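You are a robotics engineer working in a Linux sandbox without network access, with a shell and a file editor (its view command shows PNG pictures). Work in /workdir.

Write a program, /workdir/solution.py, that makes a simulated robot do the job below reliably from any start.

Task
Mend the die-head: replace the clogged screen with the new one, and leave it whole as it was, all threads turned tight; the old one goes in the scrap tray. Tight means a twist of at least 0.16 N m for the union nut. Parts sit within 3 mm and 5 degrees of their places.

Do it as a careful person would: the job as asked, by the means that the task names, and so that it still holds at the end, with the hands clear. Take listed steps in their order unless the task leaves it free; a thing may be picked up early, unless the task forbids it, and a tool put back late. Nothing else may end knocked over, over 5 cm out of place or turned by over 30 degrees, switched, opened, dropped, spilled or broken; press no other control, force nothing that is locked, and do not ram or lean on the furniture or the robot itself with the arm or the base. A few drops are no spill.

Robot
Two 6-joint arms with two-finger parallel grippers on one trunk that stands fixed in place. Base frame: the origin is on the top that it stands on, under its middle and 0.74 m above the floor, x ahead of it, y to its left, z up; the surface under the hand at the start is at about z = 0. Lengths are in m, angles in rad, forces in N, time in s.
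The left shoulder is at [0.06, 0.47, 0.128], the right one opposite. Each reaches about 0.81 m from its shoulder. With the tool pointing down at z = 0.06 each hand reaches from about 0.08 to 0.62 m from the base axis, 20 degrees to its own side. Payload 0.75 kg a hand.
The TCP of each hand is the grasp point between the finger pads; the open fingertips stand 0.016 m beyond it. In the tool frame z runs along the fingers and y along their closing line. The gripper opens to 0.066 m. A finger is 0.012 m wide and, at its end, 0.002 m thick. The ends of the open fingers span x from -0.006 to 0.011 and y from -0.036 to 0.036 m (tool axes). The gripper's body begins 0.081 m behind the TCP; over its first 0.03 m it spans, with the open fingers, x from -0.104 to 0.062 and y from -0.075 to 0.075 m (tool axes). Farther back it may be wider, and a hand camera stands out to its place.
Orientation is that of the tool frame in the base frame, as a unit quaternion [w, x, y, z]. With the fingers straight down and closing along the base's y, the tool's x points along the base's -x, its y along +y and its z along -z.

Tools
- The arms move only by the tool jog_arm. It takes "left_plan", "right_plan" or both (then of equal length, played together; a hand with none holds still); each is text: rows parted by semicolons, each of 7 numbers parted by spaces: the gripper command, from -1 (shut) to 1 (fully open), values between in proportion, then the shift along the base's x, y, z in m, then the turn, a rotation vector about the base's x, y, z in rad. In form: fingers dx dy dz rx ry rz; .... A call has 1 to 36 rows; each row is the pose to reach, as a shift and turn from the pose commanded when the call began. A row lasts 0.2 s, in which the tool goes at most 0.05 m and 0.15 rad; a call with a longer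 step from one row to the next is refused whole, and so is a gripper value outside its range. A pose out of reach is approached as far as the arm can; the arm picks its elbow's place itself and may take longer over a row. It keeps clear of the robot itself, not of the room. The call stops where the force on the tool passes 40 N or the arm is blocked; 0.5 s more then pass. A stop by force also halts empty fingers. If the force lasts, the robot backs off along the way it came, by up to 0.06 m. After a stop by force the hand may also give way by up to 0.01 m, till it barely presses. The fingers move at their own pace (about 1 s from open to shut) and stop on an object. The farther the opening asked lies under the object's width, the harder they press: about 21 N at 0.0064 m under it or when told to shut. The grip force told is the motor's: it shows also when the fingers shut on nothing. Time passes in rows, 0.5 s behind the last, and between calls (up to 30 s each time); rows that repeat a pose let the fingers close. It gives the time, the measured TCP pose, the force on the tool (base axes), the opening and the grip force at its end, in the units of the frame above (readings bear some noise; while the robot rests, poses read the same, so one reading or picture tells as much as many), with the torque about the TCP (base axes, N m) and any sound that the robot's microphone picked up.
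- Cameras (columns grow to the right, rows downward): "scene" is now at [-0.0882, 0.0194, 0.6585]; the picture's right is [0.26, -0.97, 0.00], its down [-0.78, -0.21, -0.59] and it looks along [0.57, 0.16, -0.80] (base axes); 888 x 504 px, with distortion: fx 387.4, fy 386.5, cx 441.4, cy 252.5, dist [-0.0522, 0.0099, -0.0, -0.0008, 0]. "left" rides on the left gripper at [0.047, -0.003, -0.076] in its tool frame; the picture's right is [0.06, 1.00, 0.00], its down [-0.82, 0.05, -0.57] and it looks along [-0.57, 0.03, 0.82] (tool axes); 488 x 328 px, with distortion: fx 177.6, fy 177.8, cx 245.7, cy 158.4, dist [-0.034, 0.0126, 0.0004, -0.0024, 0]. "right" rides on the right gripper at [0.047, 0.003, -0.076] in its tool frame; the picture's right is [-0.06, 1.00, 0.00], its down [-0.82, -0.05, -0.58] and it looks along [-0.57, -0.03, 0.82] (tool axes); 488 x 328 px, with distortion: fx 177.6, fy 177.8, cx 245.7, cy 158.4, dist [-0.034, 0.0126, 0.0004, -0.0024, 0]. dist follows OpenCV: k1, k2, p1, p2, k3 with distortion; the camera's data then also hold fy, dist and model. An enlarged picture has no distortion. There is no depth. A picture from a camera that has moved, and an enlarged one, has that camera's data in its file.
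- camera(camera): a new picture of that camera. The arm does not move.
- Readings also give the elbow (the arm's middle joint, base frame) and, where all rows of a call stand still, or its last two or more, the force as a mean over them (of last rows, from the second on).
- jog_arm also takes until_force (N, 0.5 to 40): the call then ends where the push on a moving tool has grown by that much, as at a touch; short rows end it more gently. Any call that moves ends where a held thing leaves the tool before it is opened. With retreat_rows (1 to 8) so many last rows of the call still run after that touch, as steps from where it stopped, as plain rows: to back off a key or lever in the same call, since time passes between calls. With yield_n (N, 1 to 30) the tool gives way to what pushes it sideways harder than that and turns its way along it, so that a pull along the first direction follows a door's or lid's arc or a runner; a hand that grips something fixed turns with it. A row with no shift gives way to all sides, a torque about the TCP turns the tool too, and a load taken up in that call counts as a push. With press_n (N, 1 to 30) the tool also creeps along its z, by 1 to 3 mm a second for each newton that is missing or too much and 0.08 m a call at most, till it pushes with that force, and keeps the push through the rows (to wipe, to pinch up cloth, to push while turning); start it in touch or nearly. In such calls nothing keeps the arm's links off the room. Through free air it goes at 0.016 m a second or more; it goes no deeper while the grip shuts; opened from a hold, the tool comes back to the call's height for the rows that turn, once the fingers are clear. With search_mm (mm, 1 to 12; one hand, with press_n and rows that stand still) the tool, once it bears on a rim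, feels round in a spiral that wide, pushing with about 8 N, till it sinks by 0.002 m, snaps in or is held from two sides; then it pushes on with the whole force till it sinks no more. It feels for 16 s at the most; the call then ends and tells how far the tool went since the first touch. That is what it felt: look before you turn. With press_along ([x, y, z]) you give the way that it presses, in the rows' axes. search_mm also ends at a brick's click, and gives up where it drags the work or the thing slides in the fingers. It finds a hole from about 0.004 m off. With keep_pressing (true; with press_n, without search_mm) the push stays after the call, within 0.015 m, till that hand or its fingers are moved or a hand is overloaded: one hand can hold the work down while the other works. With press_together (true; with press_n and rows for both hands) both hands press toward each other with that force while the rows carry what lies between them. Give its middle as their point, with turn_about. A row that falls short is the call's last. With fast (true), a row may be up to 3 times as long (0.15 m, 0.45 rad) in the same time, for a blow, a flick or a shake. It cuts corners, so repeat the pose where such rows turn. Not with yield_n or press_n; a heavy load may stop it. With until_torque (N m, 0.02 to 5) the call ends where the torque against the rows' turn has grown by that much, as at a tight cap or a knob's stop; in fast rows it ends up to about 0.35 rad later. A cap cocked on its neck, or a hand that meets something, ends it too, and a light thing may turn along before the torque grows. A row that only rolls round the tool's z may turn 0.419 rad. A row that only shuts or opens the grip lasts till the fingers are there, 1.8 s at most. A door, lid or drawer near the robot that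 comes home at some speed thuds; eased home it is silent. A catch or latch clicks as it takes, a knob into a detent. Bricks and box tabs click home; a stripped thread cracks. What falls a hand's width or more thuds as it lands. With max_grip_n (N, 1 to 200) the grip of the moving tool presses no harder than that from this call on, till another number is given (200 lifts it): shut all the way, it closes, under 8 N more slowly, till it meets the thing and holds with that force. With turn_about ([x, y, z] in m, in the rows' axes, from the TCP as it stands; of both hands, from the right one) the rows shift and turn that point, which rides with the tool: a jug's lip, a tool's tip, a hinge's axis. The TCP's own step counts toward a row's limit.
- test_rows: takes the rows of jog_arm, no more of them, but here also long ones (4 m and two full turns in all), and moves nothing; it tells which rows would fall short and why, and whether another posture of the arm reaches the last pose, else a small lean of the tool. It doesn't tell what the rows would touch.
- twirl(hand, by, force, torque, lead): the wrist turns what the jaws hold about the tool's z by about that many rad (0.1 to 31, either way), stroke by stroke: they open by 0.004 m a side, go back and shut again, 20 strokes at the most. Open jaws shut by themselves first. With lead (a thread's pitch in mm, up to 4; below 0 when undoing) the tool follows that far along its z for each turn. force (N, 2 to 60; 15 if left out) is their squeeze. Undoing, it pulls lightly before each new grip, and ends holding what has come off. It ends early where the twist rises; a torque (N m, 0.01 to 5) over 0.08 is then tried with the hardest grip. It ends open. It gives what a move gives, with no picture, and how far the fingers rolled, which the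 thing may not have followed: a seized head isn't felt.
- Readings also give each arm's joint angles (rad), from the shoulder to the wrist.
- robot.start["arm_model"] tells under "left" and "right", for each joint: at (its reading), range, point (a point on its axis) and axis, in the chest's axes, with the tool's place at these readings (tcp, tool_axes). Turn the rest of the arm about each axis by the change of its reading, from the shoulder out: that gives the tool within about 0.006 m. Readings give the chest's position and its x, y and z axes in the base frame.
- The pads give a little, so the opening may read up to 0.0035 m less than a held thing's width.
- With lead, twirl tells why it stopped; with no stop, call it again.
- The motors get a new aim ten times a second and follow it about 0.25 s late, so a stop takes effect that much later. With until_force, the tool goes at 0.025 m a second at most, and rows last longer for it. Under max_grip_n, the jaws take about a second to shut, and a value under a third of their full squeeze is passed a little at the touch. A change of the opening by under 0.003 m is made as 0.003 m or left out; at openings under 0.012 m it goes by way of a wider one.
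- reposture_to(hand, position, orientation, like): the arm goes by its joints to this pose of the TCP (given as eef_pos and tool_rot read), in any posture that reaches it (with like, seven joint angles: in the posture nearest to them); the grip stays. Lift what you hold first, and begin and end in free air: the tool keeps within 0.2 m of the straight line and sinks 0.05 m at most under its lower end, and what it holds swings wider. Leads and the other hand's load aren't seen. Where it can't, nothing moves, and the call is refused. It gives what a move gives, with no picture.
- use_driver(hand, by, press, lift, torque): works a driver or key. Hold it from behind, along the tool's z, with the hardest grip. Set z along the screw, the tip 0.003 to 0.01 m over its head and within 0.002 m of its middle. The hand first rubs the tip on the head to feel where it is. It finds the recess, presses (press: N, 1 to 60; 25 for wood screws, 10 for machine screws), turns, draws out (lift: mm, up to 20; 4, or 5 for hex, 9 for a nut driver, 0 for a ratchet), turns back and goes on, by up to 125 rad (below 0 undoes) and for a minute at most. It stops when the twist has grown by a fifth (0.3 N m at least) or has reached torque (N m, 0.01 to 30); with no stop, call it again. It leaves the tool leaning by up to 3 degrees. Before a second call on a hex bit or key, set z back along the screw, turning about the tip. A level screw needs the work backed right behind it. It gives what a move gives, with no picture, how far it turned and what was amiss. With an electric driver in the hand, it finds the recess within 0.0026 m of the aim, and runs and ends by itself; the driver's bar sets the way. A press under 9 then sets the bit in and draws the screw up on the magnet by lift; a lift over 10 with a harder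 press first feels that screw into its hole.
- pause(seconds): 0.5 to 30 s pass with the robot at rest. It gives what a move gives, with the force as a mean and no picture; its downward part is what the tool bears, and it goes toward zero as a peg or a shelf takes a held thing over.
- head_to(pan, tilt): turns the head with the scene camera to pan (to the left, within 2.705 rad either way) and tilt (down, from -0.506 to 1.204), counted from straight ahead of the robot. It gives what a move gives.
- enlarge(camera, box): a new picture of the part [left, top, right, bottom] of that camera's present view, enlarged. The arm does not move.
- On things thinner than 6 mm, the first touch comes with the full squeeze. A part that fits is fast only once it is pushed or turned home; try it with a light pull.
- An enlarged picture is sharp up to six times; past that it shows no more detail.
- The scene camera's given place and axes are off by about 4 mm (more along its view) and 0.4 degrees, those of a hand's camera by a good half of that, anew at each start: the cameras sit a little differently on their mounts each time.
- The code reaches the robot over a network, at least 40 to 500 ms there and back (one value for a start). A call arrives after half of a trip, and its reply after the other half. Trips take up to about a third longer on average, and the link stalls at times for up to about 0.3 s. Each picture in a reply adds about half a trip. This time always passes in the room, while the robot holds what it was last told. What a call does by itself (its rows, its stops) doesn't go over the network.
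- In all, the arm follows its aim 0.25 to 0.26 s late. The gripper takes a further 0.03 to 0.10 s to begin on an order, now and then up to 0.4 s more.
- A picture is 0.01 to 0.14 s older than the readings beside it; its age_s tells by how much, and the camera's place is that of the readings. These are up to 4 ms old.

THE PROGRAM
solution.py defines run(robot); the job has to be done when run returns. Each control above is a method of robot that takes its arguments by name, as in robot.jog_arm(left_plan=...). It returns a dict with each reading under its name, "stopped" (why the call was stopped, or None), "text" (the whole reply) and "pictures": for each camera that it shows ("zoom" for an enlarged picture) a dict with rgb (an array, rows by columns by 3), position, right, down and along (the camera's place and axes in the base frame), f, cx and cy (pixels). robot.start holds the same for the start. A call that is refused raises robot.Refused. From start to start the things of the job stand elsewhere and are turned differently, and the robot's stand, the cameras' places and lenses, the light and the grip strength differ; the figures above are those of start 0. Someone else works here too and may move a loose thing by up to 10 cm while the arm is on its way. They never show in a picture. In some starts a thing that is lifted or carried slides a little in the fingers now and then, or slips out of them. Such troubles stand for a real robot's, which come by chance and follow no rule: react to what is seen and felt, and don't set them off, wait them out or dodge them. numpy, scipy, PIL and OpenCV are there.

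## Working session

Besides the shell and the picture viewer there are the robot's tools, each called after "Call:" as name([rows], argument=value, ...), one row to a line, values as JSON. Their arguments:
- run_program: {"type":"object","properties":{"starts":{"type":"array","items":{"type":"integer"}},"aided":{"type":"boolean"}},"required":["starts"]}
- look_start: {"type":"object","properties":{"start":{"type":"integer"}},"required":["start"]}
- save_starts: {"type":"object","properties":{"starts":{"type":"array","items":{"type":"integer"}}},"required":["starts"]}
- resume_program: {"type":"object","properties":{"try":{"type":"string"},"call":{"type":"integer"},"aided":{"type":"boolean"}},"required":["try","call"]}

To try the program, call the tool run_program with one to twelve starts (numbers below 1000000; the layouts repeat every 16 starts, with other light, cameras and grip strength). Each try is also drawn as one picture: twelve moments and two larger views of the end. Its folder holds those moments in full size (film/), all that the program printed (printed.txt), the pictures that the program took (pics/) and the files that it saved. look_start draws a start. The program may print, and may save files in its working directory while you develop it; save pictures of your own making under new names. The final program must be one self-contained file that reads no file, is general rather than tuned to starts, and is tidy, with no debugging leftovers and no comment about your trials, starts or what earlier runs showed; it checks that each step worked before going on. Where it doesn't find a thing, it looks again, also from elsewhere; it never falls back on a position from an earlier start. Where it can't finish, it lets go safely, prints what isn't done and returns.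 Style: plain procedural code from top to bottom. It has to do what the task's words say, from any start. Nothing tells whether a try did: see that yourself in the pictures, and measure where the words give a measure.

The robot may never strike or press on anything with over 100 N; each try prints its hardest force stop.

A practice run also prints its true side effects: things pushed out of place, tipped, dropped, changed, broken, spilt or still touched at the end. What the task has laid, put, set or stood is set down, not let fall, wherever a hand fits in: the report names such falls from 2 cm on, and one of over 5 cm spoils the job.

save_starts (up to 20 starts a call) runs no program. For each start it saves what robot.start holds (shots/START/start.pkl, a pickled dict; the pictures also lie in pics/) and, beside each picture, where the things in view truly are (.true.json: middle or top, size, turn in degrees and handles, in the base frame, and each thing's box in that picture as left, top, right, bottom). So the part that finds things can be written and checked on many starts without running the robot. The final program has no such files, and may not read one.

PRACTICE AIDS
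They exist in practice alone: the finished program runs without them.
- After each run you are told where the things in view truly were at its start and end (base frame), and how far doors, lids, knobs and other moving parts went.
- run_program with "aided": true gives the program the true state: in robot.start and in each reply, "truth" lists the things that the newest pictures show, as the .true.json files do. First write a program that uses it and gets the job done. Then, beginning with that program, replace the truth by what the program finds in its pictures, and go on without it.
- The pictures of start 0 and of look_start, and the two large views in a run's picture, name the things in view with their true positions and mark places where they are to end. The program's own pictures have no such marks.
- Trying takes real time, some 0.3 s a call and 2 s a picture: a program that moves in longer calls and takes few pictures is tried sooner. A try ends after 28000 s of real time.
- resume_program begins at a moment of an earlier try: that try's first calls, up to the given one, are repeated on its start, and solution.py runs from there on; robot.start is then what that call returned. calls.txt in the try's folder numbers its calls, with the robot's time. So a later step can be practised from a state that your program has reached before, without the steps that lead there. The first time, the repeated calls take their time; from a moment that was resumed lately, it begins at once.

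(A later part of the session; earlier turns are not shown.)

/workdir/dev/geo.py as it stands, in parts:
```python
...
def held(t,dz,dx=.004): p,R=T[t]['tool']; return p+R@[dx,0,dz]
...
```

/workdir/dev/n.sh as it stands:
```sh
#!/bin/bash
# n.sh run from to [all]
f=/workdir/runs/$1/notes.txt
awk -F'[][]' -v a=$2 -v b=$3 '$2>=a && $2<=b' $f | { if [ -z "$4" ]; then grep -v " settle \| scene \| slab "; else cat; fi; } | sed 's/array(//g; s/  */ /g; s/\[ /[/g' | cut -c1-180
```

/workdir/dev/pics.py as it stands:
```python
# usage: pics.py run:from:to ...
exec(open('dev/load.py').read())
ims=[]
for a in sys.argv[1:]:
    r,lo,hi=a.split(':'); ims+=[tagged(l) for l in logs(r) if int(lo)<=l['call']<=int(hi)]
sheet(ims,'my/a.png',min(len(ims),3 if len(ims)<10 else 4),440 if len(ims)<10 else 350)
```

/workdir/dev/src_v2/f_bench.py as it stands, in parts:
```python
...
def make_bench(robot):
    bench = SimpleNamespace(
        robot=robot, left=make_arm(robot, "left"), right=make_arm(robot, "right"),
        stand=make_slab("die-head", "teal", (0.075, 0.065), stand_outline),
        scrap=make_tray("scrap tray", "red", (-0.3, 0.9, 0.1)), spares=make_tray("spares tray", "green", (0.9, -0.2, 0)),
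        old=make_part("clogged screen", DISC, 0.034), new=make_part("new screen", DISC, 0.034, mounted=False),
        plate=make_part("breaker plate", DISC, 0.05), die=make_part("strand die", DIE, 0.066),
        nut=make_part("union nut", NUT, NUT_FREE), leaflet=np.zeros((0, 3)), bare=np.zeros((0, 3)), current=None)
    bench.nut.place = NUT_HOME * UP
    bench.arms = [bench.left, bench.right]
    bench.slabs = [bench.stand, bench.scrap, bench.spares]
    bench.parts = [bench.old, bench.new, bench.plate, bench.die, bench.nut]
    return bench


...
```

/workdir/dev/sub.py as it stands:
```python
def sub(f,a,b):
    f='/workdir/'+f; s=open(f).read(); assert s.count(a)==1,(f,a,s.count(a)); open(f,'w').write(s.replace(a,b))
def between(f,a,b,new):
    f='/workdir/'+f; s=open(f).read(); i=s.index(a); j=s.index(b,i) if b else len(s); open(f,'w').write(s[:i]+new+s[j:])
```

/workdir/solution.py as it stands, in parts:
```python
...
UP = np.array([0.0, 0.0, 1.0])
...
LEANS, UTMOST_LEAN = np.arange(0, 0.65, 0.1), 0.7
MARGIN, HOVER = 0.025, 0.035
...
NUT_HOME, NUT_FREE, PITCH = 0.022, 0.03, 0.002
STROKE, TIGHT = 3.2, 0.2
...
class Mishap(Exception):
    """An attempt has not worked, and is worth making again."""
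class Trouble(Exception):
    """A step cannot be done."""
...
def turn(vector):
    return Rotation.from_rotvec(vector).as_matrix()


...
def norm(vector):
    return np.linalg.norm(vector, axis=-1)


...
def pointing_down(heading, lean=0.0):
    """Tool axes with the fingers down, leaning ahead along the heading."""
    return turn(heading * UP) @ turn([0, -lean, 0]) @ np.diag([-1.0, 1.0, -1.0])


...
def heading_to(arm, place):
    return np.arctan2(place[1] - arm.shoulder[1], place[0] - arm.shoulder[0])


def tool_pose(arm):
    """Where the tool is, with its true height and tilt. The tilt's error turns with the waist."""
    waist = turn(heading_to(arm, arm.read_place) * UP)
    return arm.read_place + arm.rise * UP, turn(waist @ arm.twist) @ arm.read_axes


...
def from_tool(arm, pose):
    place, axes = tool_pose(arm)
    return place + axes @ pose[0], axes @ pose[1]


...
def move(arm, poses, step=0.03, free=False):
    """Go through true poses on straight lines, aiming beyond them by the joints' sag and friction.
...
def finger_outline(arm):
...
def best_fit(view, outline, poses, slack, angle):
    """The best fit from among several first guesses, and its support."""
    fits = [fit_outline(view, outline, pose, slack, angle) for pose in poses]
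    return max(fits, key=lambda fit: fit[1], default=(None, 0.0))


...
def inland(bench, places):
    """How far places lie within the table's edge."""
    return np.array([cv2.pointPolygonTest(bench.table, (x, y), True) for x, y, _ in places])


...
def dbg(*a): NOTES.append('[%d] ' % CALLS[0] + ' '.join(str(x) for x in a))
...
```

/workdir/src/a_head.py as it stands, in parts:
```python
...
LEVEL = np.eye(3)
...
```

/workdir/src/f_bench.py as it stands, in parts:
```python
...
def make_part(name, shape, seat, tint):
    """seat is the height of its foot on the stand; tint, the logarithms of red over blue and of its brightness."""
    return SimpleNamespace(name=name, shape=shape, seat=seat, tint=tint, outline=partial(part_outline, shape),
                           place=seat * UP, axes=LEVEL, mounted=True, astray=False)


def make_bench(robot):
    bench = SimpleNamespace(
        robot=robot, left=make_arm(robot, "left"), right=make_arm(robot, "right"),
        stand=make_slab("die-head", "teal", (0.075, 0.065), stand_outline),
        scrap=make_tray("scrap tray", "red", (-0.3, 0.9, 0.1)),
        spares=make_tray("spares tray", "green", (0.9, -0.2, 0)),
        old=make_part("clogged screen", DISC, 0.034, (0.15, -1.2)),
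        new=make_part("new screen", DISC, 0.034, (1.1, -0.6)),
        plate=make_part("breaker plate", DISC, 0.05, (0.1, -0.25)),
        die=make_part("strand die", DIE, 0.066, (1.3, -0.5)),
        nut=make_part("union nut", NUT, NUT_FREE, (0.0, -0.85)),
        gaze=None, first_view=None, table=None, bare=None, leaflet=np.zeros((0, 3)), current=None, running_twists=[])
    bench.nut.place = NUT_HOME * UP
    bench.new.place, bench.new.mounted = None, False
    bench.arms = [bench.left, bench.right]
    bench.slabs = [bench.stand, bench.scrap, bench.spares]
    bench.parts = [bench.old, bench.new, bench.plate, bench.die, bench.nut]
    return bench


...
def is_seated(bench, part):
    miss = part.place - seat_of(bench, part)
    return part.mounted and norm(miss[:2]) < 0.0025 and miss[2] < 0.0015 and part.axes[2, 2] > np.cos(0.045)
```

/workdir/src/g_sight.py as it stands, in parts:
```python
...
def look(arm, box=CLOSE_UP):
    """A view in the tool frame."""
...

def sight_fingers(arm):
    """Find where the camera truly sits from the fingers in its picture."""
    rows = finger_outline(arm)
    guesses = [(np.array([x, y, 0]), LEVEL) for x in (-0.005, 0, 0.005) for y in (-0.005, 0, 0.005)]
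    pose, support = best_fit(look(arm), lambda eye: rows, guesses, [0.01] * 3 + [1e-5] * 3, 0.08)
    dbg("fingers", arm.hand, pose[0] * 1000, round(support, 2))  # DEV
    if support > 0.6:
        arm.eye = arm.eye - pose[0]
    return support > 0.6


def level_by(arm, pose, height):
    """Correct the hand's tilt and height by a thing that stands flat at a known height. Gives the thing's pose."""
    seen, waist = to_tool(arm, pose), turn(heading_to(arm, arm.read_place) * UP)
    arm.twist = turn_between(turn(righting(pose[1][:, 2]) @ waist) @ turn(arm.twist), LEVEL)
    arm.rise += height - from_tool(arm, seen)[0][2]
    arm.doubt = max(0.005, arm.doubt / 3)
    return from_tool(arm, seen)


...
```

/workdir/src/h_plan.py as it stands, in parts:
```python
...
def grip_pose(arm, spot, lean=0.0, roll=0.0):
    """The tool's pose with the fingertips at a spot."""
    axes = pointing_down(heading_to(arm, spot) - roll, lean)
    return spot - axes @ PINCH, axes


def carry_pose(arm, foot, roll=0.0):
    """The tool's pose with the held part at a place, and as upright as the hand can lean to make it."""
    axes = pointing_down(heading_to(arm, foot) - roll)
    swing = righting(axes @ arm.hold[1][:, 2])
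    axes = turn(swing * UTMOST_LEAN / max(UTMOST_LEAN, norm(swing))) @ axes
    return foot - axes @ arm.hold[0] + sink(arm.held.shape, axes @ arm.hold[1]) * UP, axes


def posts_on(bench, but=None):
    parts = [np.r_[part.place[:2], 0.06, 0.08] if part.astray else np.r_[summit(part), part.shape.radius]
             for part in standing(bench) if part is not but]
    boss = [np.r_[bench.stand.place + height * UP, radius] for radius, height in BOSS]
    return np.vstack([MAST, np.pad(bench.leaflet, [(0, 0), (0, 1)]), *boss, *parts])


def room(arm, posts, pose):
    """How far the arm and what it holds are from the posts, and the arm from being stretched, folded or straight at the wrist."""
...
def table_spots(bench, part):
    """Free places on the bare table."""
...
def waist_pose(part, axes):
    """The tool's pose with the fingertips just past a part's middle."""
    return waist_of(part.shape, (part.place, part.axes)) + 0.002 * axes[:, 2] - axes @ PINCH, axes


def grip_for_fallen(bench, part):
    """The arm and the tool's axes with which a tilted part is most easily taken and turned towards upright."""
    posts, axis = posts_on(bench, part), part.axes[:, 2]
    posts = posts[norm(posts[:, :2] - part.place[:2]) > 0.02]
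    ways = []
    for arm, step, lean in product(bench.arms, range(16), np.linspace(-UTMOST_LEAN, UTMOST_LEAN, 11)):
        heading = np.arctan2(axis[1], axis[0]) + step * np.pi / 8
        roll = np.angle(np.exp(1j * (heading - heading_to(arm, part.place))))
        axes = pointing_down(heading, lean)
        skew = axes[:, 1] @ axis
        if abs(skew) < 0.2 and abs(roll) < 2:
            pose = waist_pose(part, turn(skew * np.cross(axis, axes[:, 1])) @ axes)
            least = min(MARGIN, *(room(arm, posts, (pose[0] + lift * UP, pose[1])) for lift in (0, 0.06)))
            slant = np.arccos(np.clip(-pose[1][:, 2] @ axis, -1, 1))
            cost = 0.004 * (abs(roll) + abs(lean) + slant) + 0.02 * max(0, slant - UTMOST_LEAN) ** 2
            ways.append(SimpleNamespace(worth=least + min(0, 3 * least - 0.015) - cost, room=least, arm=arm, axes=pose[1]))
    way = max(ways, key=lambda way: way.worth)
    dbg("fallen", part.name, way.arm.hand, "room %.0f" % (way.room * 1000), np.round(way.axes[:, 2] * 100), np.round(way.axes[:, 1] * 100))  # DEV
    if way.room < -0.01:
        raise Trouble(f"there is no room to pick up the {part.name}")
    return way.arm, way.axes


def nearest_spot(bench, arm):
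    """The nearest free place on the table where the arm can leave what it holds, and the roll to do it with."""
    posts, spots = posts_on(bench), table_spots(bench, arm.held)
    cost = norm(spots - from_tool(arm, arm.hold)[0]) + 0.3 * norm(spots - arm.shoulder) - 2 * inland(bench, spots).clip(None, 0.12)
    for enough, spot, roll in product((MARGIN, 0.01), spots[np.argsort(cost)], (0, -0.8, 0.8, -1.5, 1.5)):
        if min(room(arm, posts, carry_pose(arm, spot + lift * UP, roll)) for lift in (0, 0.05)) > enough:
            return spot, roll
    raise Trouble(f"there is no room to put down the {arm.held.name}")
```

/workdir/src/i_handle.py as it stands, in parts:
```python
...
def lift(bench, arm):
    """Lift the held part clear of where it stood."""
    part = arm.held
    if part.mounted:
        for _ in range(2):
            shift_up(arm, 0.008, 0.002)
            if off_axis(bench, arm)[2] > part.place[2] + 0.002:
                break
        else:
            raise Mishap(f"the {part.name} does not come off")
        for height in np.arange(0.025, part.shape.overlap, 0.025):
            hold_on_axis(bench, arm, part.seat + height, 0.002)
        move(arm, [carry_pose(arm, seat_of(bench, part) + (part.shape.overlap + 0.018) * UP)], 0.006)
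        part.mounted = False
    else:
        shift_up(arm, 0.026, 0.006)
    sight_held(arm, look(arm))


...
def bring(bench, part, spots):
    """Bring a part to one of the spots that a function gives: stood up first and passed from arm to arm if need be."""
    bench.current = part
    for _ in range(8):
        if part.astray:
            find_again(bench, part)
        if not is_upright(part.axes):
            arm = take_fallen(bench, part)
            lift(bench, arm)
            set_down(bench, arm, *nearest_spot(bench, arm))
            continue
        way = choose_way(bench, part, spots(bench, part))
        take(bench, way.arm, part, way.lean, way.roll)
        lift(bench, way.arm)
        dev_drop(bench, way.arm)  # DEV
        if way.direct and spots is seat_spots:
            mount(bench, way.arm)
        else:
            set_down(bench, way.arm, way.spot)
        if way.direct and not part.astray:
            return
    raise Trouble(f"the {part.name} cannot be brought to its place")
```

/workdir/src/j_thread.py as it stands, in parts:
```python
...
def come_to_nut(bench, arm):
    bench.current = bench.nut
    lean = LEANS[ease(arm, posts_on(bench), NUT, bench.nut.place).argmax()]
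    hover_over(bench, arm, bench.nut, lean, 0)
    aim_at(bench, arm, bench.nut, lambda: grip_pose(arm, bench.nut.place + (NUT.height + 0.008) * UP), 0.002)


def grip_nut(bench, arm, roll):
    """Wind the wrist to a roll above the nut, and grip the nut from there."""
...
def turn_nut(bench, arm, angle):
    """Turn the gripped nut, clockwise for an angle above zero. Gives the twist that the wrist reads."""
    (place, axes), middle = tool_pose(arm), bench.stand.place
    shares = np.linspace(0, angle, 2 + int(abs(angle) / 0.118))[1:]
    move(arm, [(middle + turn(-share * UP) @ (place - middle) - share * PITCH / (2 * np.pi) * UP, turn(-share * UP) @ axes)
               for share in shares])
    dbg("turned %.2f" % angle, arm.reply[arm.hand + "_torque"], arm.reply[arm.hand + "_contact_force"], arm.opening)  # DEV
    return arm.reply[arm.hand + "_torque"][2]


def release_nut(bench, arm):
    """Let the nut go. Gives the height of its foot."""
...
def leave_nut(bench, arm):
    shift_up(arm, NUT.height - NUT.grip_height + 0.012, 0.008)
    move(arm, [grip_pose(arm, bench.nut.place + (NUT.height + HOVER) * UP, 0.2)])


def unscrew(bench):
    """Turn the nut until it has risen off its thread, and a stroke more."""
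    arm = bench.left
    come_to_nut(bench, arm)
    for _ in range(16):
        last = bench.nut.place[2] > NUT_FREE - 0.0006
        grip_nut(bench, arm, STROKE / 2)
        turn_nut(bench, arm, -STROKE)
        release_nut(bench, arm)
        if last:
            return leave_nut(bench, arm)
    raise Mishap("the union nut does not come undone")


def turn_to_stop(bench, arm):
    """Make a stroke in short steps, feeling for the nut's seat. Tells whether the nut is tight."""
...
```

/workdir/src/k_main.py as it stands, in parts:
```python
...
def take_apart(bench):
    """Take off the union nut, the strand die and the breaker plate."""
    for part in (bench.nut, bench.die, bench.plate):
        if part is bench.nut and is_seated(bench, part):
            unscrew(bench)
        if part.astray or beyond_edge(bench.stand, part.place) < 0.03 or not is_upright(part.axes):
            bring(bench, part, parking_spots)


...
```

View /workdir/my/a.png

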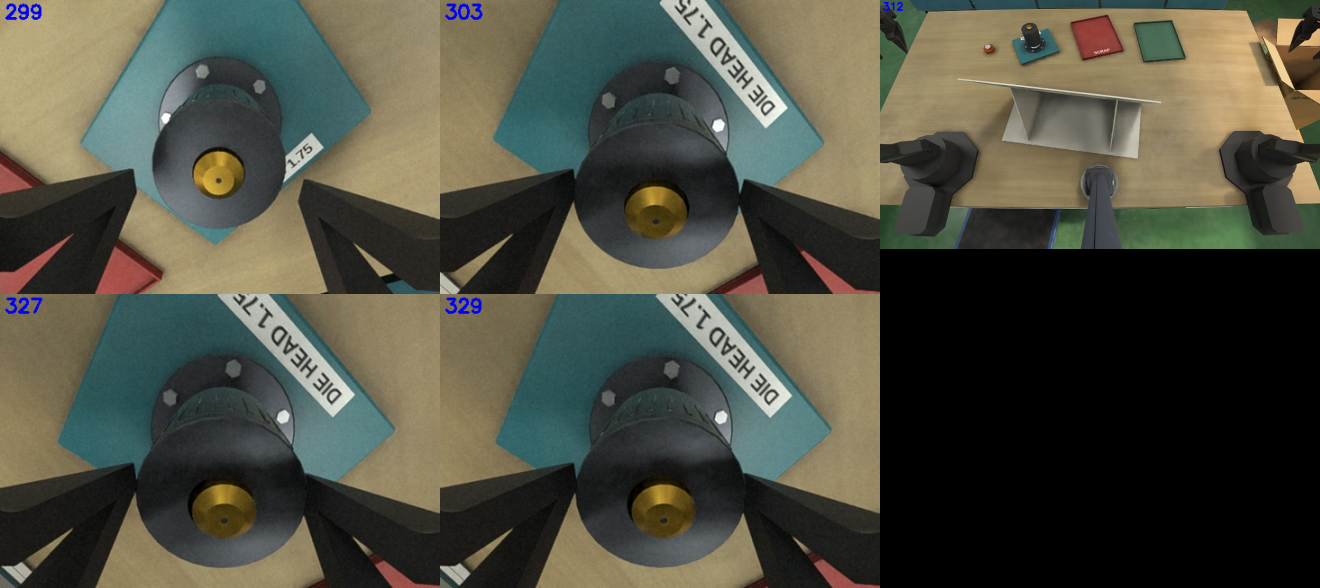

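```bash
cd /workdir
cat > /tmp/e.py <<'EOF'
exec(open('/workdir/dev/sub.py').read())
between('src/j_thread.py','def unscrew',None,'''def turn_to_stop(bench, arm, way, running_twists):
    """Make a stroke in short steps, feeling for the thread's end. Tells whether the nut has come up tight against it."""
    turned, twist, firm = 0.0, 0.0, 0
    while turned < STROKE:
        step = 0.2 if twist < 0.07 and not firm else 0.05
        twist = turn_nut(bench, arm, way * step) - np.median(running_twists or [0.15])
        turned += step
        firm += twist > TIGHT
        if firm >= 4 or twist > 2 * TIGHT:
            return True
    return False


def unscrew(bench):
    """Turn the nut until it has risen off its thread."""
    arm, running_twists = bench.left, []
    come_to_nut(bench, arm)
    for _ in range(16):
        grip_nut(bench, arm, STROKE / 2)
        if bench.nut.place[2] < NUT_FREE - 0.0006:
            running_twists.append(turn_nut(bench, arm, -STROKE))
            release_nut(bench, arm)
        else:
            turn_to_stop(bench, arm, -1, running_twists)
            release_nut(bench, arm)
            bench.nut.stuck = False
            return leave_nut(bench, arm)
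    raise Mishap("the union nut does not come undone")


def screw_down(bench):
    """Run the nut down its thread and tighten it."""
    arm, running_twists = bench.left, []
    come_to_nut(bench, arm)
    for _ in range(16):
        grip_nut(bench, arm, -STROKE / 2)
        if bench.nut.place[2] > NUT_HOME + 0.0016:
            running_twists.append(turn_nut(bench, arm, STROKE))
            release_nut(bench, arm)
        else:
            tight = turn_to_stop(bench, arm, 1, running_twists)
            if release_nut(bench, arm) < NUT_HOME + 0.001 and tight:
                return leave_nut(bench, arm)
    raise Mishap("the union nut does not run down its thread")


''')
sub('src/j_thread.py','''Gives the twist that the wrist reads."""''','''Gives the twist that the wrist reads against it."""''')
sub('src/j_thread.py','''    return arm.reply[arm.hand + "_torque"][2]''','''    return np.sign(angle) * arm.reply[arm.hand + "_torque"][2]''')
sub('src/f_bench.py','mounted=True, astray=False)','mounted=True, stuck=False, astray=False)')
sub('src/f_bench.py',', current=None, running_twists=[])',', current=None)')
sub('src/f_bench.py','    bench.nut.place = NUT_HOME * UP\n','    bench.nut.place, bench.nut.stuck = NUT_HOME * UP, True\n')
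sub('src/i_handle.py','''        else:
            raise Mishap(f"the {part.name} does not come off")''','''        else:
            part.stuck = True
            raise Mishap(f"the {part.name} does not come off")''')
sub('src/k_main.py','''    for part in (bench.nut, bench.die, bench.plate):
        if part is bench.nut and is_seated(bench, part):
            unscrew(bench)
''','''    if bench.nut.stuck and is_seated(bench, bench.nut):
        unscrew(bench)
    for part in (bench.nut, bench.die, bench.plate):
''')
EOF
python /tmp/e.py; grep -h "NUT \|part union nut" runs/026_start1/notes.txt | sed -n 1,60p | awk '{ if ($2=="NUT") print "NUT", $3; else printf "%s ", $7 }'
dev/build.sh runs/028_start3/at278.pkl; cat >> solution.py <<'EOF'
def take_apart(bench):
    unscrew(bench); bring(bench, bench.nut, parking_spots)
def dev_steps(steps): return steps[:1]
EOF
```

```text
21.6] 22.3] 22.4] 22.4] 22.2] 23.2] NUT 23.20
23.3] 24.1] NUT 24.08
24.4] 24.4] 25. NUT 25.02
25.4] 25.5] 26. NUT 25.99
26.3] 27.3] NUT 27.26
27.3] 27.3] 28.2] NUT 28.18
28.4] 29.2] NUT 29.22
29.5] 29.4] 30.2] NUT 30.23
30.2] 30.1] 30.1] NUT 30.07
30. 30.2] 30.1] 0. 0. 0. 0. 30.1] 30. 30.4] 30.1] 29.2] NUT 29.20
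29.2] 29.2] 28.3] NUT 28.31
28.2] 28.2] 27.2] NUT 27.23
27.3] 27.2] 26.1] 
```

Call:
resume_program(try="028_start3", call=278, aided=true)

```text
start 3: the program ran to its end; ended at 687 s after 60 calls; force stops 0; side effects: none; picture: runs/029_start3/film.png
truly, at the start (base frame, m): die head stand middle [0.537, 0.226, 0.02], turned 112.0 degrees; strand die middle [0.537, 0.226, 0.083], turned 112.0 degrees; union nut middle [0.537, 0.226, 0.053], turned 112.0 degrees; scrap tray top [0.568, 0.01, 0.004], turned -74.0 degrees; die head leaflet middle [0.201, 0.08, 0.133], turned 82.0 degrees; scrap tray middle [0.568, 0.01, 0.006], turned -74.0 degrees; spares tray middle [0.548, -0.233, 0.006], turned 96.0 degrees
truly, at the end (base frame, m): die head stand middle [0.536, 0.227, 0.02], turned 112.0 degrees; new screen middle [0.505, 0.417, 0.011], turned 76.0 degrees; breaker plate middle [0.536, 0.227, 0.061], turned 112.0 degrees; strand die middle [0.536, 0.227, 0.083], turned 112.0 degrees; union nut middle [0.415, 0.49, 0.031], turned -7.0 degrees; clogged screen middle [0.536, 0.227, 0.045], turned 112.0 degrees; scrap tray top [0.568, 0.01, 0.004], turned -74.0 degrees; spares tray middle [0.548, -0.233, 0.006], turned 96.0 degrees
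The new screen is in, the union nut is tight, and the clogged screen is in the scrap tray.
ENDED 338 t 687.3
```

```bash
cd /workdir; dev/n.sh 029_start3 300 330 | grep -v rummage
```

```text
[301] part union nut [537.3 227.4 30.6] [-0.5 -0.3] rise 1.4 [-0.2 -1.1 0. ] 0.75
[301] aim [-1. 0.7 2.2]
[304] part union nut [537.9 227.4 30.1] [-0.5 -0.3] rise 1.1 [-0.3 -0.9 0. ] 0.73
[304] aim [0.1 0.7 0.3]
[306] turned -0.20 [-0.12, -0.16, -0.82] [-14.8, 9.2, -1.3] 0.0547
[309] part union nut [537.3 227.7 30.4] [-0. -0.3] rise 1.3 [-0.4 -0.7 0. ] 0.79
[309] NUT 30.38 [6.3 0.6 15. ]
[309] truth [('die head stand', [0.537, 0.226, 0.02], 112.0, 0), ('union nut', [0.537, 0.226, 0.061], -38.0, 0)]
[311] way union nut left 0.2 0.0 [415. 490. 0.] ease 36 True
[312] travel left [538.2 227.1 144.1] bow 0.00 top 144 room 25 edge 0
[314] part union nut [536.8 226.6 30. ] [0.2 -0.1] rise 1.5 [-0.4 -0.7 0. ] 0.87
[316] part union nut [537.4 226.9 30.2] [-0.1 -0.1] rise 1.7 [-0.2 -0.8 0. ] 0.85
[316] aim [1.1 1.1 0.3]
[318] part union nut [537.4 226.8 30.1] [-0.2 -0.1] rise 1.8 [-0.2 -0.9 0. ] 0.78
[318] aim [0.4 0.4 -0.2]
[319] shut t 663.9 p [537.6 226.3 87.6] F [2.9, -2.9, 5.4] open 0.0541 32.7
[319] truth [('union nut', [0.537, 0.226, 0.061], -38.0, 0)]
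[321] held [11.5 0.1 56.4] [-10.7 -0. ] 0.79 0.0541
[321] off axis [0.9 0.1 37.7] [-0.6 0. ]
[321] truth [('die head stand', [0.536, 0.227, 0.02], 112.0, 0), ('union nut', [0.537, 0.227, 0.07], -38.0, 0)]
[323] held [11.3 0.1 56.6] [-10.6 0. ] 0.76 0.0541
[323] off axis [-0.1 -0.3 54.5] [-0. -0.]
[323] truth [('die head stand', [0.536, 0.227, 0.02], 112.0, 0), ('union nut', [0.536, 0.227, 0.086], -38.0, 0)]
[325] held [11.3 -0. 56.5] [-10.6 0.2] 0.76 0.0541
[325] off axis [0.4 0.1 80.6] [0. 0.1]
[325] truth [('die head stand', [0.536, 0.227, 0.02], 112.0, 0), ('union nut', [0.537, 0.227, 0.112], -38.0, 0)]
[327] held [12. 0.4 56. ] [-11.1 -0.3] 0.79 0.0541
[327] travel left [416. 489.9 83.2] bow 0.04 top 181 room 21 edge 80
[329] held [11.3 0. 56.6] [-10.7 0.1] 0.81 0.0541
[330] down -5.1 [414.1 490.3 4.2] [1.0, 1.6, -1.0]
```

```bash
cd /workdir; n=$(grep "INJECT" runs/028_start15/notes.txt | head -1 | sed 's/\[\([0-9]*\)\].*/\1/'); dev/n.sh 028_start15 $((n-1)) 331 | grep -v "aim\|None"
```

```text
[196] held [6.9 0.1 33.2] [-0.4 -0. ] 0.77 0.0191
[196] travel left [511.7 490.2 59.2] bow -0.04 top 122 room 18 edge 80
[197] INJECT strand die [508.4 246.3 87.9]
[198] MISHAP injected strand die
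[198] truth [('strand die', [0.545, 0.346, 0.015], -126.0, 116)]
[198] ===== take_apart 1 t 343.3
[204] travel left [308.4 546.9 220. ] bow 0.00 top 216 room 25 edge 0
[209] travel left [527.2 307.9 89.6] bow 0.00 top 212 room 25 edge 0
[211] rummage strand die [515.1 308.8 0. ] ([511.6, 309.9, 20.5]), [89., -18., -41.])) 0.81
[211] rummage strand die [526.5 274.6 12. ] ([548.8, 269.2, 36.5]), [-84., 7., -54.])) 0.09
[211] rummage strand die [499.9 232.8 12. ] ([481.3, 248.4, 44.7]), [56., -8., -83.])) 0.16
[211] rummage strand die [484.7 278.4 12. ] ([478.3, 302.9, 28.6]), [-0., -89., 45.])) 0.17
[212] travel left [507.2 312.3 79.6] bow 0.00 top 85 room 25 edge 0
[214] rummage strand die [517.9 308.6 0. ] ([512.6, 309.1, 24.1]), [89., -18., -41.])) 0.85
[214] part strand die [512.5 309.1 21.6] [51. -10.6] rise 1.2 [-2.6 0.8 -0.1] 0.85
[214] fallen strand die left room 17 [-27. 6. -96.] [20. 98. 0.]
[215] travel left [527.1 306.1 87.8] bow 0.00 top 87 room 25 edge 0
[218] part strand die [510.6 312.3 21.7] [51. -10.3] rise 3.5 [-2.6 0.8 -0.1] 0.83
[220] part strand die [510.5 312.5 21.7] [51.1 -10. ] rise 3.8 [-2.6 0.8 -0.1] 0.81
[223] part strand die [510.9 312.7 21.6] [50.9 -10.5] rise 2.9 [-2.6 0.8 -0.1] 0.76
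[224] shut t 403.2 p [524.2 309.4 31. ] F [8.8, -3.1, 0.7] open 0.0374 22.3
[224] truth [('strand die', [0.526, 0.311, 0.015], 99.0, 116)]
[226] held [10.9 0.2 12.4] [-56.4 0.4] 0.78 0.0374
[226] travel left [595. 324.6 58.7] bow 0.00 top 66 room 20 edge 80
[228] held [11. 0.2 12.3] [-56.4 0.3] 0.72 0.0374
[229] down -8.4 [593.3 325.6 17.9] [1.5, -0.6, 1.8]
[230] down -7.2 [593.3 325.3 16.1] [2.0, 0.0, 2.0]
[231] down -6.8 [592.6 325.3 13.5] [-2.3, -0.4, 2.5]
[232] down -4.1 [593.8 325.1 13.2] [-2.2, 1.4, 5.5]
[235] truth [('strand die', [0.624, 0.302, 0.015], 65.0, 116)]
[237] travel left [577.7 329.4 89.6] bow 0.00 top 90 room 25 edge 0
[239] rummage strand die [619.2 304.9 0. ] ([618.4, 309.3, 22.5]), [38., -83., -41.])) 0.74
[239] rummage strand die [531.8 278.3 12. ] ([511.4, 290.5, 30.1]), [92., -17., 34.])) 0.18
[239] rummage strand die [535.6 236.5 12. ] ([538.6, 244.4, 35.1]), [-99., 7., -13.])) 0.2
[240] travel left [610.3 306.8 81.4] bow 0.00 top 88 room 25 edge 0
[242] rummage strand die [621.1 303.5 0.6] ([617.4, 311.7, 22.9]), [38., -82., -43.])) 0.82
[242] part strand die [617.4 311.7 21.8] [22. -46.8] rise 1.8 [-2.6 0.8 -0.1] 0.83
[242] fallen strand die left room 16 [6. -13. -99.] [90. 43. -0.]
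[243] travel left [621. 304.1 90.2] bow 0.00 top 89 room 17 edge 0
[247] part strand die [617.2 312.6 22. ] [22.8 -46.1] rise 2.8 [-2.6 0.8 -0.1] 0.8
[249] part strand die [616.6 312.4 22.2] [22.3 -46.2] rise 2.8 [-2.6 0.8 -0.1] 0.8
[250] shut t 458.3 p [619.7 305.6 31.4] F [-14.2, 3.5, 0.4] open 0.0374 21.7
[250] truth [('strand die', [0.624, 0.301, 0.015], 64.0, 116)]
[252] held [8.9 0.1 9. ] [-42.6 -0.7] 0.58 0.0374
[252] travel left [595.5 324.1 57.8] bow 0.00 top 58 room 19 edge 80
[254] held [8.9 0. 8.9] [-43. -2.5] 0.56 0.0374
[255] down -7.3 [593.6 325.1 22.3] [1.2, -1.1, 2.2]
[256] down -8.5 [593. 325.4 18.1] [-0.6, -0.5, 2.1]
[257] down -7.6 [593.2 325.5 16. ] [1.0, -0.7, 2.9]
[258] down -6.1 [593.8 325.2 14.5] [0.4, -0.1, 3.7]
[259] down -3.1 [595. 325. 14.5] [0.3, 0.4, 6.3]
[262] truth [('strand die', [0.609, 0.307, 0.015], 59.0, 116)]
[264] travel left [578.9 329.4 89.6] bow 0.00 top 88 room 25 edge 0
[266] rummage strand die [601.4 308.6 0. ] ([599.7, 314.2, 22.3]), [56., -72., -41.])) 0.78
[266] rummage strand die [533. 278.2 12. ] ([510.6, 289.2, 30.8]), [92., -20., 34.])) 0.21
[266] rummage strand die [533. 236.4 12. ] ([537.8, 244.5, 35. ]), [-99., 7., -12.])) 0.22
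[267] travel left [592.8 312.4 80.9] bow 0.00 top 87 room 25 edge 0
[269] rummage strand die [603.6 309.2 0.6] ([600. , 316.4, 22.9]), [55., -71., -43.])) 0.81
[269] part strand die [600. 316.4 21.8] [31.8 -40.9] rise 1.7 [-2.6 0.8 -0.1] 0.8
[269] fallen strand die left room 25 [9. -11. -99.] [79. 61. -0.]
[270] travel left [605.1 309.8 90.1] bow 0.00 top 89 room 25 edge 0
[273] part strand die [599.7 316.6 22. ] [32.2 -40.2] rise 2.0 [-2.6 0.8 -0.1] 0.81
[278] part strand die [599.1 316.5 22.1] [31.8 -40.4] rise 2.1 [-2.6 0.8 -0.1] 0.82
[279] shut t 516.5 p [604.9 309.7 35.1] F [16.0, -4.8, 0.9] open 0.0377 22.0
[279] truth [('strand die', [0.61, 0.308, 0.015], 59.0, 116)]
[281] held [11. 0. 12.4] [-48.4 1.5] 0.91 0.0374
[281] travel left [594.9 324.4 61.1] bow 0.00 top 68 room 20 edge 80
[282] INJECT strand die [596.5 320.9 46.5]
[283] MISHAP injected strand die
[283] truth [('strand die', [0.659, 0.272, 0.015], -159.0, 116)]
[283] ===== take_apart 2 t 521.6
[289] travel left [308.4 546.9 220. ] bow 0.00 top 216 room 25 edge 0
[294] travel left [578.8 331. 89.6] bow 0.00 top 211 room 25 edge 0
[296] rummage strand die [589.8 283.7 0. ] ([581.8, 285.9, 24.6]), [83., -18., -52.])) 0.62
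[296] rummage strand die [532.8 279.9 12. ] ([509.6, 290.2, 30.6]), [92., -18., 34.])) 0.21
[296] rummage strand die [532.8 238.1 12. ] ([536.3, 232.1, 33.8]), [-99., 7., -13.])) 0.21
[296] rummage strand die [544.2 314.1 0. ] ([567.8, 304.6, 25.2]), [-87., 24., -43.])) 0.11
[297] travel left [577. 288.4 82.4] bow 0.00 top 89 room 25 edge 0
[299] rummage strand die [587.6 284.7 0.4] ([586.3, 285. , 22.2]), [90., -13., -41.])) 0.86
[299] part strand die [586.3 285. 21.7] [51.7 -7.6] rise 1.6 [-2.6 0.8 -0.1] 0.86
[299] fallen strand die left room 25 [14. -2. -99.] [15. 99. -0.]
[300] travel left [594.6 283.8 90.2] bow 0.00 top 88 room 25 edge 0
[303] part strand die [586.4 285.9 21.9] [51. -8.] rise 1.7 [-2.6 0.8 -0.1] 0.83
[306] part strand die [585.5 285.7 21.7] [51.8 -7.5] rise 1.1 [-2.6 0.8 -0.1] 0.91
[307] shut t 580.6 p [594.7 285.7 32.5] F [-10.2, 3.9, 1.3] open 0.0374 22.2
[307] truth [('strand die', [0.601, 0.288, 0.015], -85.0, 116)]
[309] held [10.1 0.3 10.1] [-48.5 -1.1] 0.87 0.0374
[309] travel left [610.5 308.8 58.8] bow 0.00 top 66 room 20 edge 80
[311] held [10. 0.3 9.6] [-47.6 -1.3] 0.79 0.0374
[312] down -8.3 [610.2 311.2 21.8] [0.5, 0.1, 2.5]
[313] down -7.9 [609.4 310.7 19.2] [1.9, 0.1, 2.0]
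[314] down -8.1 [609.8 310.7 16. ] [0.8, 0.5, 2.8]
[315] down -7.5 [608.9 310.6 13.6] [-0.6, 0.7, 4.6]
[316] down -4.4 [610.2 310. 13.7] [-1.3, 0.3, 4.6]
[319] truth [('strand die', [0.649, 0.293, 0.015], -49.0, 116)]
[321] travel left [594.2 314.6 89.6] bow 0.00 top 89 room 25 edge 0
[323] rummage strand die [643.2 293.6 0. ] ([648.5, 299.2, 23.6]), [2., -81., -59.])) 0.41
[323] rummage strand die [544.4 274.6 12. ] ([558. , 273.2, 32.9]), [-99., 7., -12.])) 0.32
[323] rummage strand die [533. 210. 12.] ([509.6, 220.9, 28.3]), [99., -9., 8.])) 0.16
[323] rummage strand die [533. 236.6 12. ] ([511.9, 249.9, 27.1]), [99., -8., 9.])) 0.16
[324] travel left [637.9 296.7 80.5] bow 0.00 top 88 room 25 edge 0
[326] rummage strand die [648.6 293.5 0. ] ([652.1, 304.1, 21.6]), [-20., -87., -44.])) 0.85
[326] part strand die [652.1 304.1 22.2] [-11.5 -50. ] rise 1.8 [-2.6 0.8 -0.1] 0.83
[326] fallen strand die left room -31 [-0. 0. -100.] [-97. 22. 0.]
[329] travel left [308.4 546.9 220. ] bow 0.00 top 217 room 20 edge 0
```

```bash
cd /workdir; cat > /tmp/e.py <<'EOF'
exec(open('/workdir/dev/sub.py').read())
between('src/h_plan.py','def grip_for_fallen',None,'''def grip_for_fallen(bench, part):
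    """The arm and the tool's axes with which a tilted part is most easily taken and turned towards upright."""
    posts, axis = posts_on(bench, part), part.axes[:, 2]
    posts = posts[norm(posts[:, :2] - part.place[:2]) > 0.02]
    ways = []
    for arm, step, lean, cant in product(bench.arms, range(16), np.linspace(-1, 1, 11) * UTMOST_LEAN, (0, -0.2, 0.2, -0.4, 0.4)):
        heading = np.arctan2(axis[1], axis[0]) + step * np.pi / 8
        roll = np.angle(np.exp(1j * (heading + cant * axis[2] - heading_to(arm, part.place))))
        axes = turn(cant * axis) @ pointing_down(heading, lean)
        skew = axes[:, 1] @ axis
        if abs(skew) < 0.2 and abs(roll) < 2 and np.hypot(lean, cant) < UTMOST_LEAN + 0.01:
            pose = waist_pose(part, turn(skew * np.cross(axis, axes[:, 1])) @ axes)
            least = min(0.02, *(room(arm, posts, (pose[0] + lift * UP, pose[1])) for lift in (0, 0.06)))
            slant = np.arccos(np.clip(-pose[1][:, 2] @ axis, -1, 1))
            cost = 0.004 * (abs(roll) + abs(lean) + slant) + 0.02 * abs(cant) + 0.03 * max(0, slant - UTMOST_LEAN) ** 2
            ways.append(SimpleNamespace(worth=least + min(0, 6 * least - 0.03) - cost, room=least, arm=arm, axes=pose[1]))
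    way = max(ways, key=lambda way: way.worth)
    dbg("fallen", part.name, way.arm.hand, "room %.0f" % (way.room * 1000), np.round(way.axes[:, 2] * 100), np.round(way.axes[:, 1] * 100))  # DEV
    if way.room < -0.01:
        raise Trouble(f"there is no room to pick up the {part.name}")
    return way.arm, way.axes


def nearest_spot(bench, arm):
    """The nearest free place on the table where the arm can leave what it holds, and the roll to do it with.

    A part that cannot be stood up in one go is best left where the hand can lean either way to take it again."""
    posts, spots = posts_on(bench), table_spots(bench, arm.held)
    cost = norm(spots - from_tool(arm, arm.hold)[0]) + 0.3 * norm(spots - arm.shoulder) - 2 * inland(bench, spots).clip(None, 0.12)
    again = (-0.55, 0.55) if -arm.hold[1][2, 2] < np.cos(UTMOST_LEAN + 0.25) else ()
    for enough, leans in ((MARGIN, again), (0.01, again), (0.01, ())):
        for spot, roll in product(spots[np.argsort(cost)], (0, -0.8, 0.8, -1.5, 1.5)):
            poses = [grip_pose(arm, spot + arm.held.shape.radius * UP, lean, roll) for lean in leans]
            poses += [carry_pose(arm, spot + lift * UP, roll) for lift in (0, 0.05)]
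            if all(room(arm, posts, pose) > enough for pose in poses):
                return spot, roll
    raise Trouble(f"there is no room to put down the {arm.held.name}")


''')
sub('src/i_handle.py','''    for _ in range(8):
        if part.astray:''','''    for _ in range(10):
        if part.astray:''')
EOF
python /tmp/e.py; ls runs/028_start15/*.pkl; dev/build.sh runs/028_start15/at283.pkl; echo "def dev_steps(steps): return steps[:1]" >> solution.py
```

```text
runs/028_start15/at0.pkl
runs/028_start15/at10.pkl
runs/028_start15/at198.pkl
runs/028_start15/at283.pkl
runs/028_start15/at65.pkl
runs/028_start15/first.pkl
runs/028_start15/log.pkl
runs/028_start15/moves.pkl
```

Call:
resume_program(try="028_start15", call=283, aided=true)

```text
start 15: the program ran to its end; ended at 798 s after 120 calls; force stops 0; side effects: none; picture: runs/030_start15/film.png
truly, at the start (base frame, m): die head stand middle [0.484, 0.22, 0.02], turned 87.0 degrees; new screen middle [0.422, -0.235, 0.015], turned -39.0 degrees; strand die middle [0.484, 0.22, 0.083], turned 87.0 degrees; union nut middle [0.484, 0.22, 0.053], turned 87.0 degrees; scrap tray top [0.485, -0.002, 0.004], turned -125.0 degrees; die head leaflet middle [0.187, -0.004, 0.133], turned 92.0 degrees; scrap tray middle [0.485, -0.002, 0.006], turned -125.0 degrees; spares tray middle [0.483, -0.286, 0.006], turned 82.0 degrees
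truly, at the end (base frame, m): die head stand middle [0.484, 0.22, 0.02], turned 87.0 degrees; new screen middle [0.49, 0.373, 0.011], turned 21.0 degrees; breaker plate middle [0.462, 0.518, 0.011], turned 126.0 degrees; strand die middle [0.568, 0.449, 0.017], turned 5.0 degrees; union nut middle [0.384, 0.429, 0.031], turned 135.0 degrees; clogged screen middle [0.484, 0.22, 0.045], turned 87.0 degrees; scrap tray top [0.485, -0.002, 0.004], turned -125.0 degrees; spares tray middle [0.483, -0.286, 0.006], turned 82.0 degrees
Mishap: the strand die has slipped from the hand
The new screen is in, the union nut is tight, and the clogged screen is in the scrap tray.
ENDED 403 t 797.5
```

```bash
cd /workdir; dev/n.sh 030_start15 299 375 | grep -v "aim\|None\|rummage\|down"; python dev/pics.py 030_start15:300:345 && echo ok
```

```text
[300] part strand die [586.2 285.2 21.8] [51.5 -7.9] rise 1.7 [-2.6 0.8 -0.1] 0.83
[300] fallen strand die left room 20 [-2. -18. -98.] [7. 98. -18.]
[301] travel left [597.1 286.9 89.6] bow 0.00 top 87 room 23 edge 0
[304] part strand die [584.9 286.6 21.8] [51.4 -7. ] rise 4.5 [-2.6 0.8 -0.1] 0.84
[307] part strand die [584.7 286.6 22.1] [50.9 -7. ] rise 3.6 [-2.6 0.8 -0.1] 0.81
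[308] shut t 584.8 p [596. 288.2 30.8] F [-12.4, 3.2, 1.1] open 0.0371 21.9
[308] truth [('strand die', [0.599, 0.288, 0.015], -86.0, 116)]
[310] held [12.6 0.1 9.7] [-51.9 0.3] 0.85 0.0371
[310] travel left [610.9 403.3 59.9] bow 0.00 top 65 room 20 edge 80
[312] held [12.6 0.1 9.7] [-51.8 0.3] 0.76 0.0371
[317] truth [('strand die', [0.615, 0.435, 0.015], -6.0, 116)]
[319] travel left [594.6 401.6 89.6] bow 0.00 top 89 room 25 edge 0
[322] travel left [604.7 424.5 81.7] bow 0.00 top 87 room 25 edge 0
[324] part strand die [613.1 417.3 22.1] [10.4 50.4] rise 1.4 [-2.6 0.8 -0.1] 0.82
[324] fallen strand die left room 20 [9. -55. -83.] [-98. 11. -18.]
[325] travel left [613.8 435.8 85. ] bow 0.00 top 85 room 25 edge 0
[328] part strand die [608.7 417. 22.2] [9.5 50.5] rise 7.5 [-2.6 0.8 -0.1] 0.78
[330] part strand die [608.6 416.7 22.3] [9.5 50.4] rise 7.5 [-2.6 0.8 -0.1] 0.79
[333] part strand die [608.3 416.9 22.2] [9.6 50.5] rise 6.7 [-2.6 0.8 -0.1] 0.77
[334] shut t 648.9 p [610.1 434. 26.7] F [-10.8, 0.8, -0.1] open 0.0374 21.8
[334] truth [('strand die', [0.616, 0.435, 0.015], -6.0, 116)]
[336] held [12. 0.1 13.7] [-56.9 0.7] 0.73 0.0374
[336] travel left [595.3 415.3 57.2] bow 0.00 top 60 room 21 edge 80
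[338] held [12. 0.1 13.5] [-56.9 0.8] 0.76 0.0374
[346] truth [('strand die', [0.594, 0.42, 0.017], -2.0, 0)]
[348] travel left [579.9 413.3 89.6] bow 0.00 top 89 room 25 edge 0
[351] travel left [581.6 418.7 81.5] bow 0.00 top 86 room 25 edge 0
[353] part strand die [593.2 416.8 -0. ] [-0. -0.] rise -0.1 [-2.6 1.4 -0.1] 0.83
[353] way strand die left 0.0 0.0 [505. 490. 0.] ease 40 True
[354] travel left [597.5 416.4 85. ] bow 0.00 top 82 room 25 edge 0
[356] part strand die [592.3 418.3 0. ] [0. 0.] rise 0.6 [-2.6 1.3 -0.1] 0.8
[358] part strand die [593. 418.6 0. ] [0. -0.] rise 0.6 [-2.7 1.2 -0.1] 0.82
[360] part strand die [593.3 418.5 0. ] [0. 0.] rise 1.2 [-2.7 1.1 -0.1] 0.84
[361] shut t 711.0 p [596. 420.2 31.1] F [7.9, -1.0, 7.1] open 0.0191 22.6
[361] truth [('strand die', [0.594, 0.422, 0.017], -2.0, 0)]
[363] held [2.3 -0. 31.5] [-0.1 0.3] 0.68 0.0191
[363] travel left [507.2 489.9 57.5] bow 0.00 top 55 room 18 edge 80
[364] !! jog_arm stopped in row 7 (left hand): the held thing left the tool; the commanded pose is now the measured one []
[364] MISHAP the strand die has slipped from the hand
[364] truth [('strand die', [0.568, 0.449, 0.017], 5.0, 0)]
[364] ===== take_apart 1 t 715.6
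[370] travel left [308.4 546.9 220. ] bow 0.00 top 214 room 25 edge 0
[375] travel left [520.1 471.1 89.6] bow 0.00 top 209 room 25 edge 0
ok
```

```bash
cd /workdir; grep -h "fingers" runs/02*/notes.txt | awk '{print $NF}' | sort -n | uniq -c | head -8; grep -h "^\[[0-9]*\] scene" runs/02[5-8]*/notes.txt | awk '{print $NF}' | sort -n | head -12 | xargs; grep -h "spot " runs/02*/notes.txt | awk '{print $NF}' | sort -n | xargs; grep -h " slab " runs/02[6-8]*/notes.txt | awk '{print $NF}' | sort -n | head -30 | cut -c1-4 | xargs; grep -h " held " runs/02[6-8]*/notes.txt | grep -v '!!\|MISHAP' | awk '{print $(NF-1)}' | sort -n | head -20 | xargs
```

```text
      1 0.72
      4 0.8
      1 0.82
      3 0.83
      2 0.84
      4 0.86
      2 0.87
      3 0.88
0.66 0.67 0.77 0.77 0.77 0.79 0.79 0.79 0.79 0.79 0.79 0.79
UP)) UP)) 0.66 0.67 0.67 0.68 0.68 0.68 0.68 0.69 0.69 0.69 0.69 0.69 0.7 0.71 0.71 0.71 0.72 0.72 0.73 0.73 0.73 0.74 0.74 0.74 0.75 0.75 0.75 0.76 0.76 0.76 0.76 0.76 0.77 0.77 0.77 0.77 0.78 0.78 0.78 0.81 0.82 0.82
0.60 0.64 0.65 0.66 0.7 0.72 0.73 0.76 0.76 0.76 0.76 0.78 0.8 0.8 0.81 0.81 0.82 0.83 0.83 0.83 0.83 0.84 0.84 0.84 0.84 0.85 0.85 0.85 0.85 0.85
0.37 0.56 0.56 0.58 0.59 0.6 0.62 0.64 0.64 0.65 0.65 0.66 0.66 0.67 0.68 0.68 0.68 0.68 0.68 0.69
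```

```bash
cd /workdir; cat > /tmp/e.py <<'EOF'
exec(open('/workdir/dev/sub.py').read())
between('src/g_sight.py','def sight_fingers','def level_by','''def sight_fingers(arm):
    """Find where the camera truly sits from the fingers in its picture, against another background if need be."""
    rows, (place, axes) = finger_outline(arm), tool_pose(arm)
    guesses = [(np.array([x, y, 0]), LEVEL) for x in (-0.005, 0, 0.005) for y in (-0.005, 0, 0.005)]
    for next_roll in (0.8, -0.8, 0):
        pose, support = best_fit(look(arm), lambda eye: rows, guesses, [0.01] * 3 + [1e-5] * 3, 0.08)
        dbg("fingers", arm.hand, pose[0] * 1000, round(support, 2))  # DEV
        if support > 0.6:
            arm.eye = arm.eye - pose[0]
            return
        move(arm, [(place, turn(next_roll * UP) @ axes)])


''')
sub('src/a_head.py','0.07)}\n\n\n\nclass','0.07)}\n\n\nclass')
EOF
python /tmp/e.py
cat > dev/final.py <<'EOF'
import glob, ast, builtins
text=''.join(open(f).read() for f in sorted(glob.glob('/workdir/src/*.py')))
text=''.join(l for l in text.splitlines(True) if '# DEV' not in l)
open('/workdir/solution.py','w').write(text)
tree=ast.parse(text); top=set()
for n in tree.body:
    if isinstance(n,(ast.FunctionDef,ast.ClassDef)):
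        if n.name in top: print('twice',n.name)
        top.add(n.name)
    elif isinstance(n,(ast.Import,ast.ImportFrom)): top|={a.asname or a.name for a in n.names}
    elif isinstance(n,ast.Assign): top|={x.id for t in n.targets for x in ast.walk(t) if isinstance(x,ast.Name)}
loads=lambda n:{x.id for x in ast.walk(n) if isinstance(x,ast.Name) and isinstance(x.ctx,ast.Load)}
print('unused:',top-loads(tree)-{'run'})
for n in tree.body:
    if isinstance(n,ast.FunctionDef):
        st={x.id for x in ast.walk(n) if isinstance(x,ast.Name) and isinstance(x.ctx,ast.Store)}|{x.arg for x in ast.walk(n) if isinstance(x,ast.arg)}|{x.name for x in ast.walk(n) if isinstance(x,(ast.FunctionDef,ast.ExceptHandler)) and x is not n and x.name}
        if st-loads(n)-{'_'}: print(n.name,'unused',st-loads(n)-{'_'})
        if loads(n)-st-top-set(dir(builtins)): print(n.name,'undefined',loads(n)-st-top-set(dir(builtins)))
        if st&top: print(n.name,'shadows',st&top)
L=text.splitlines(); print(len(L),'lines; long:',[(i+1,len(l)) for i,l in enumerate(L) if len(l)>120])
EOF
python dev/final.py
```

```text
unused: set()
sight_fingers unused {'eye'}
sight_part shadows {'lift'}
grip_for_fallen shadows {'lift'}
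nearest_spot shadows {'lift'}
1644 lines; long: [(210, 127), (273, 131), (290, 121), (350, 126), (363, 125), (440, 128), (518, 126), (855, 123), (875, 129), (877, 122), (887, 130), (921, 130), (928, 128), (951, 121), (982, 121), (998, 128), (1043, 121), (1059, 126), (1079, 132), (1097, 129), (1107, 122), (1119, 131), (1333, 130), (1392, 128), (1438, 123), (1449, 123), (1468, 121)]
```

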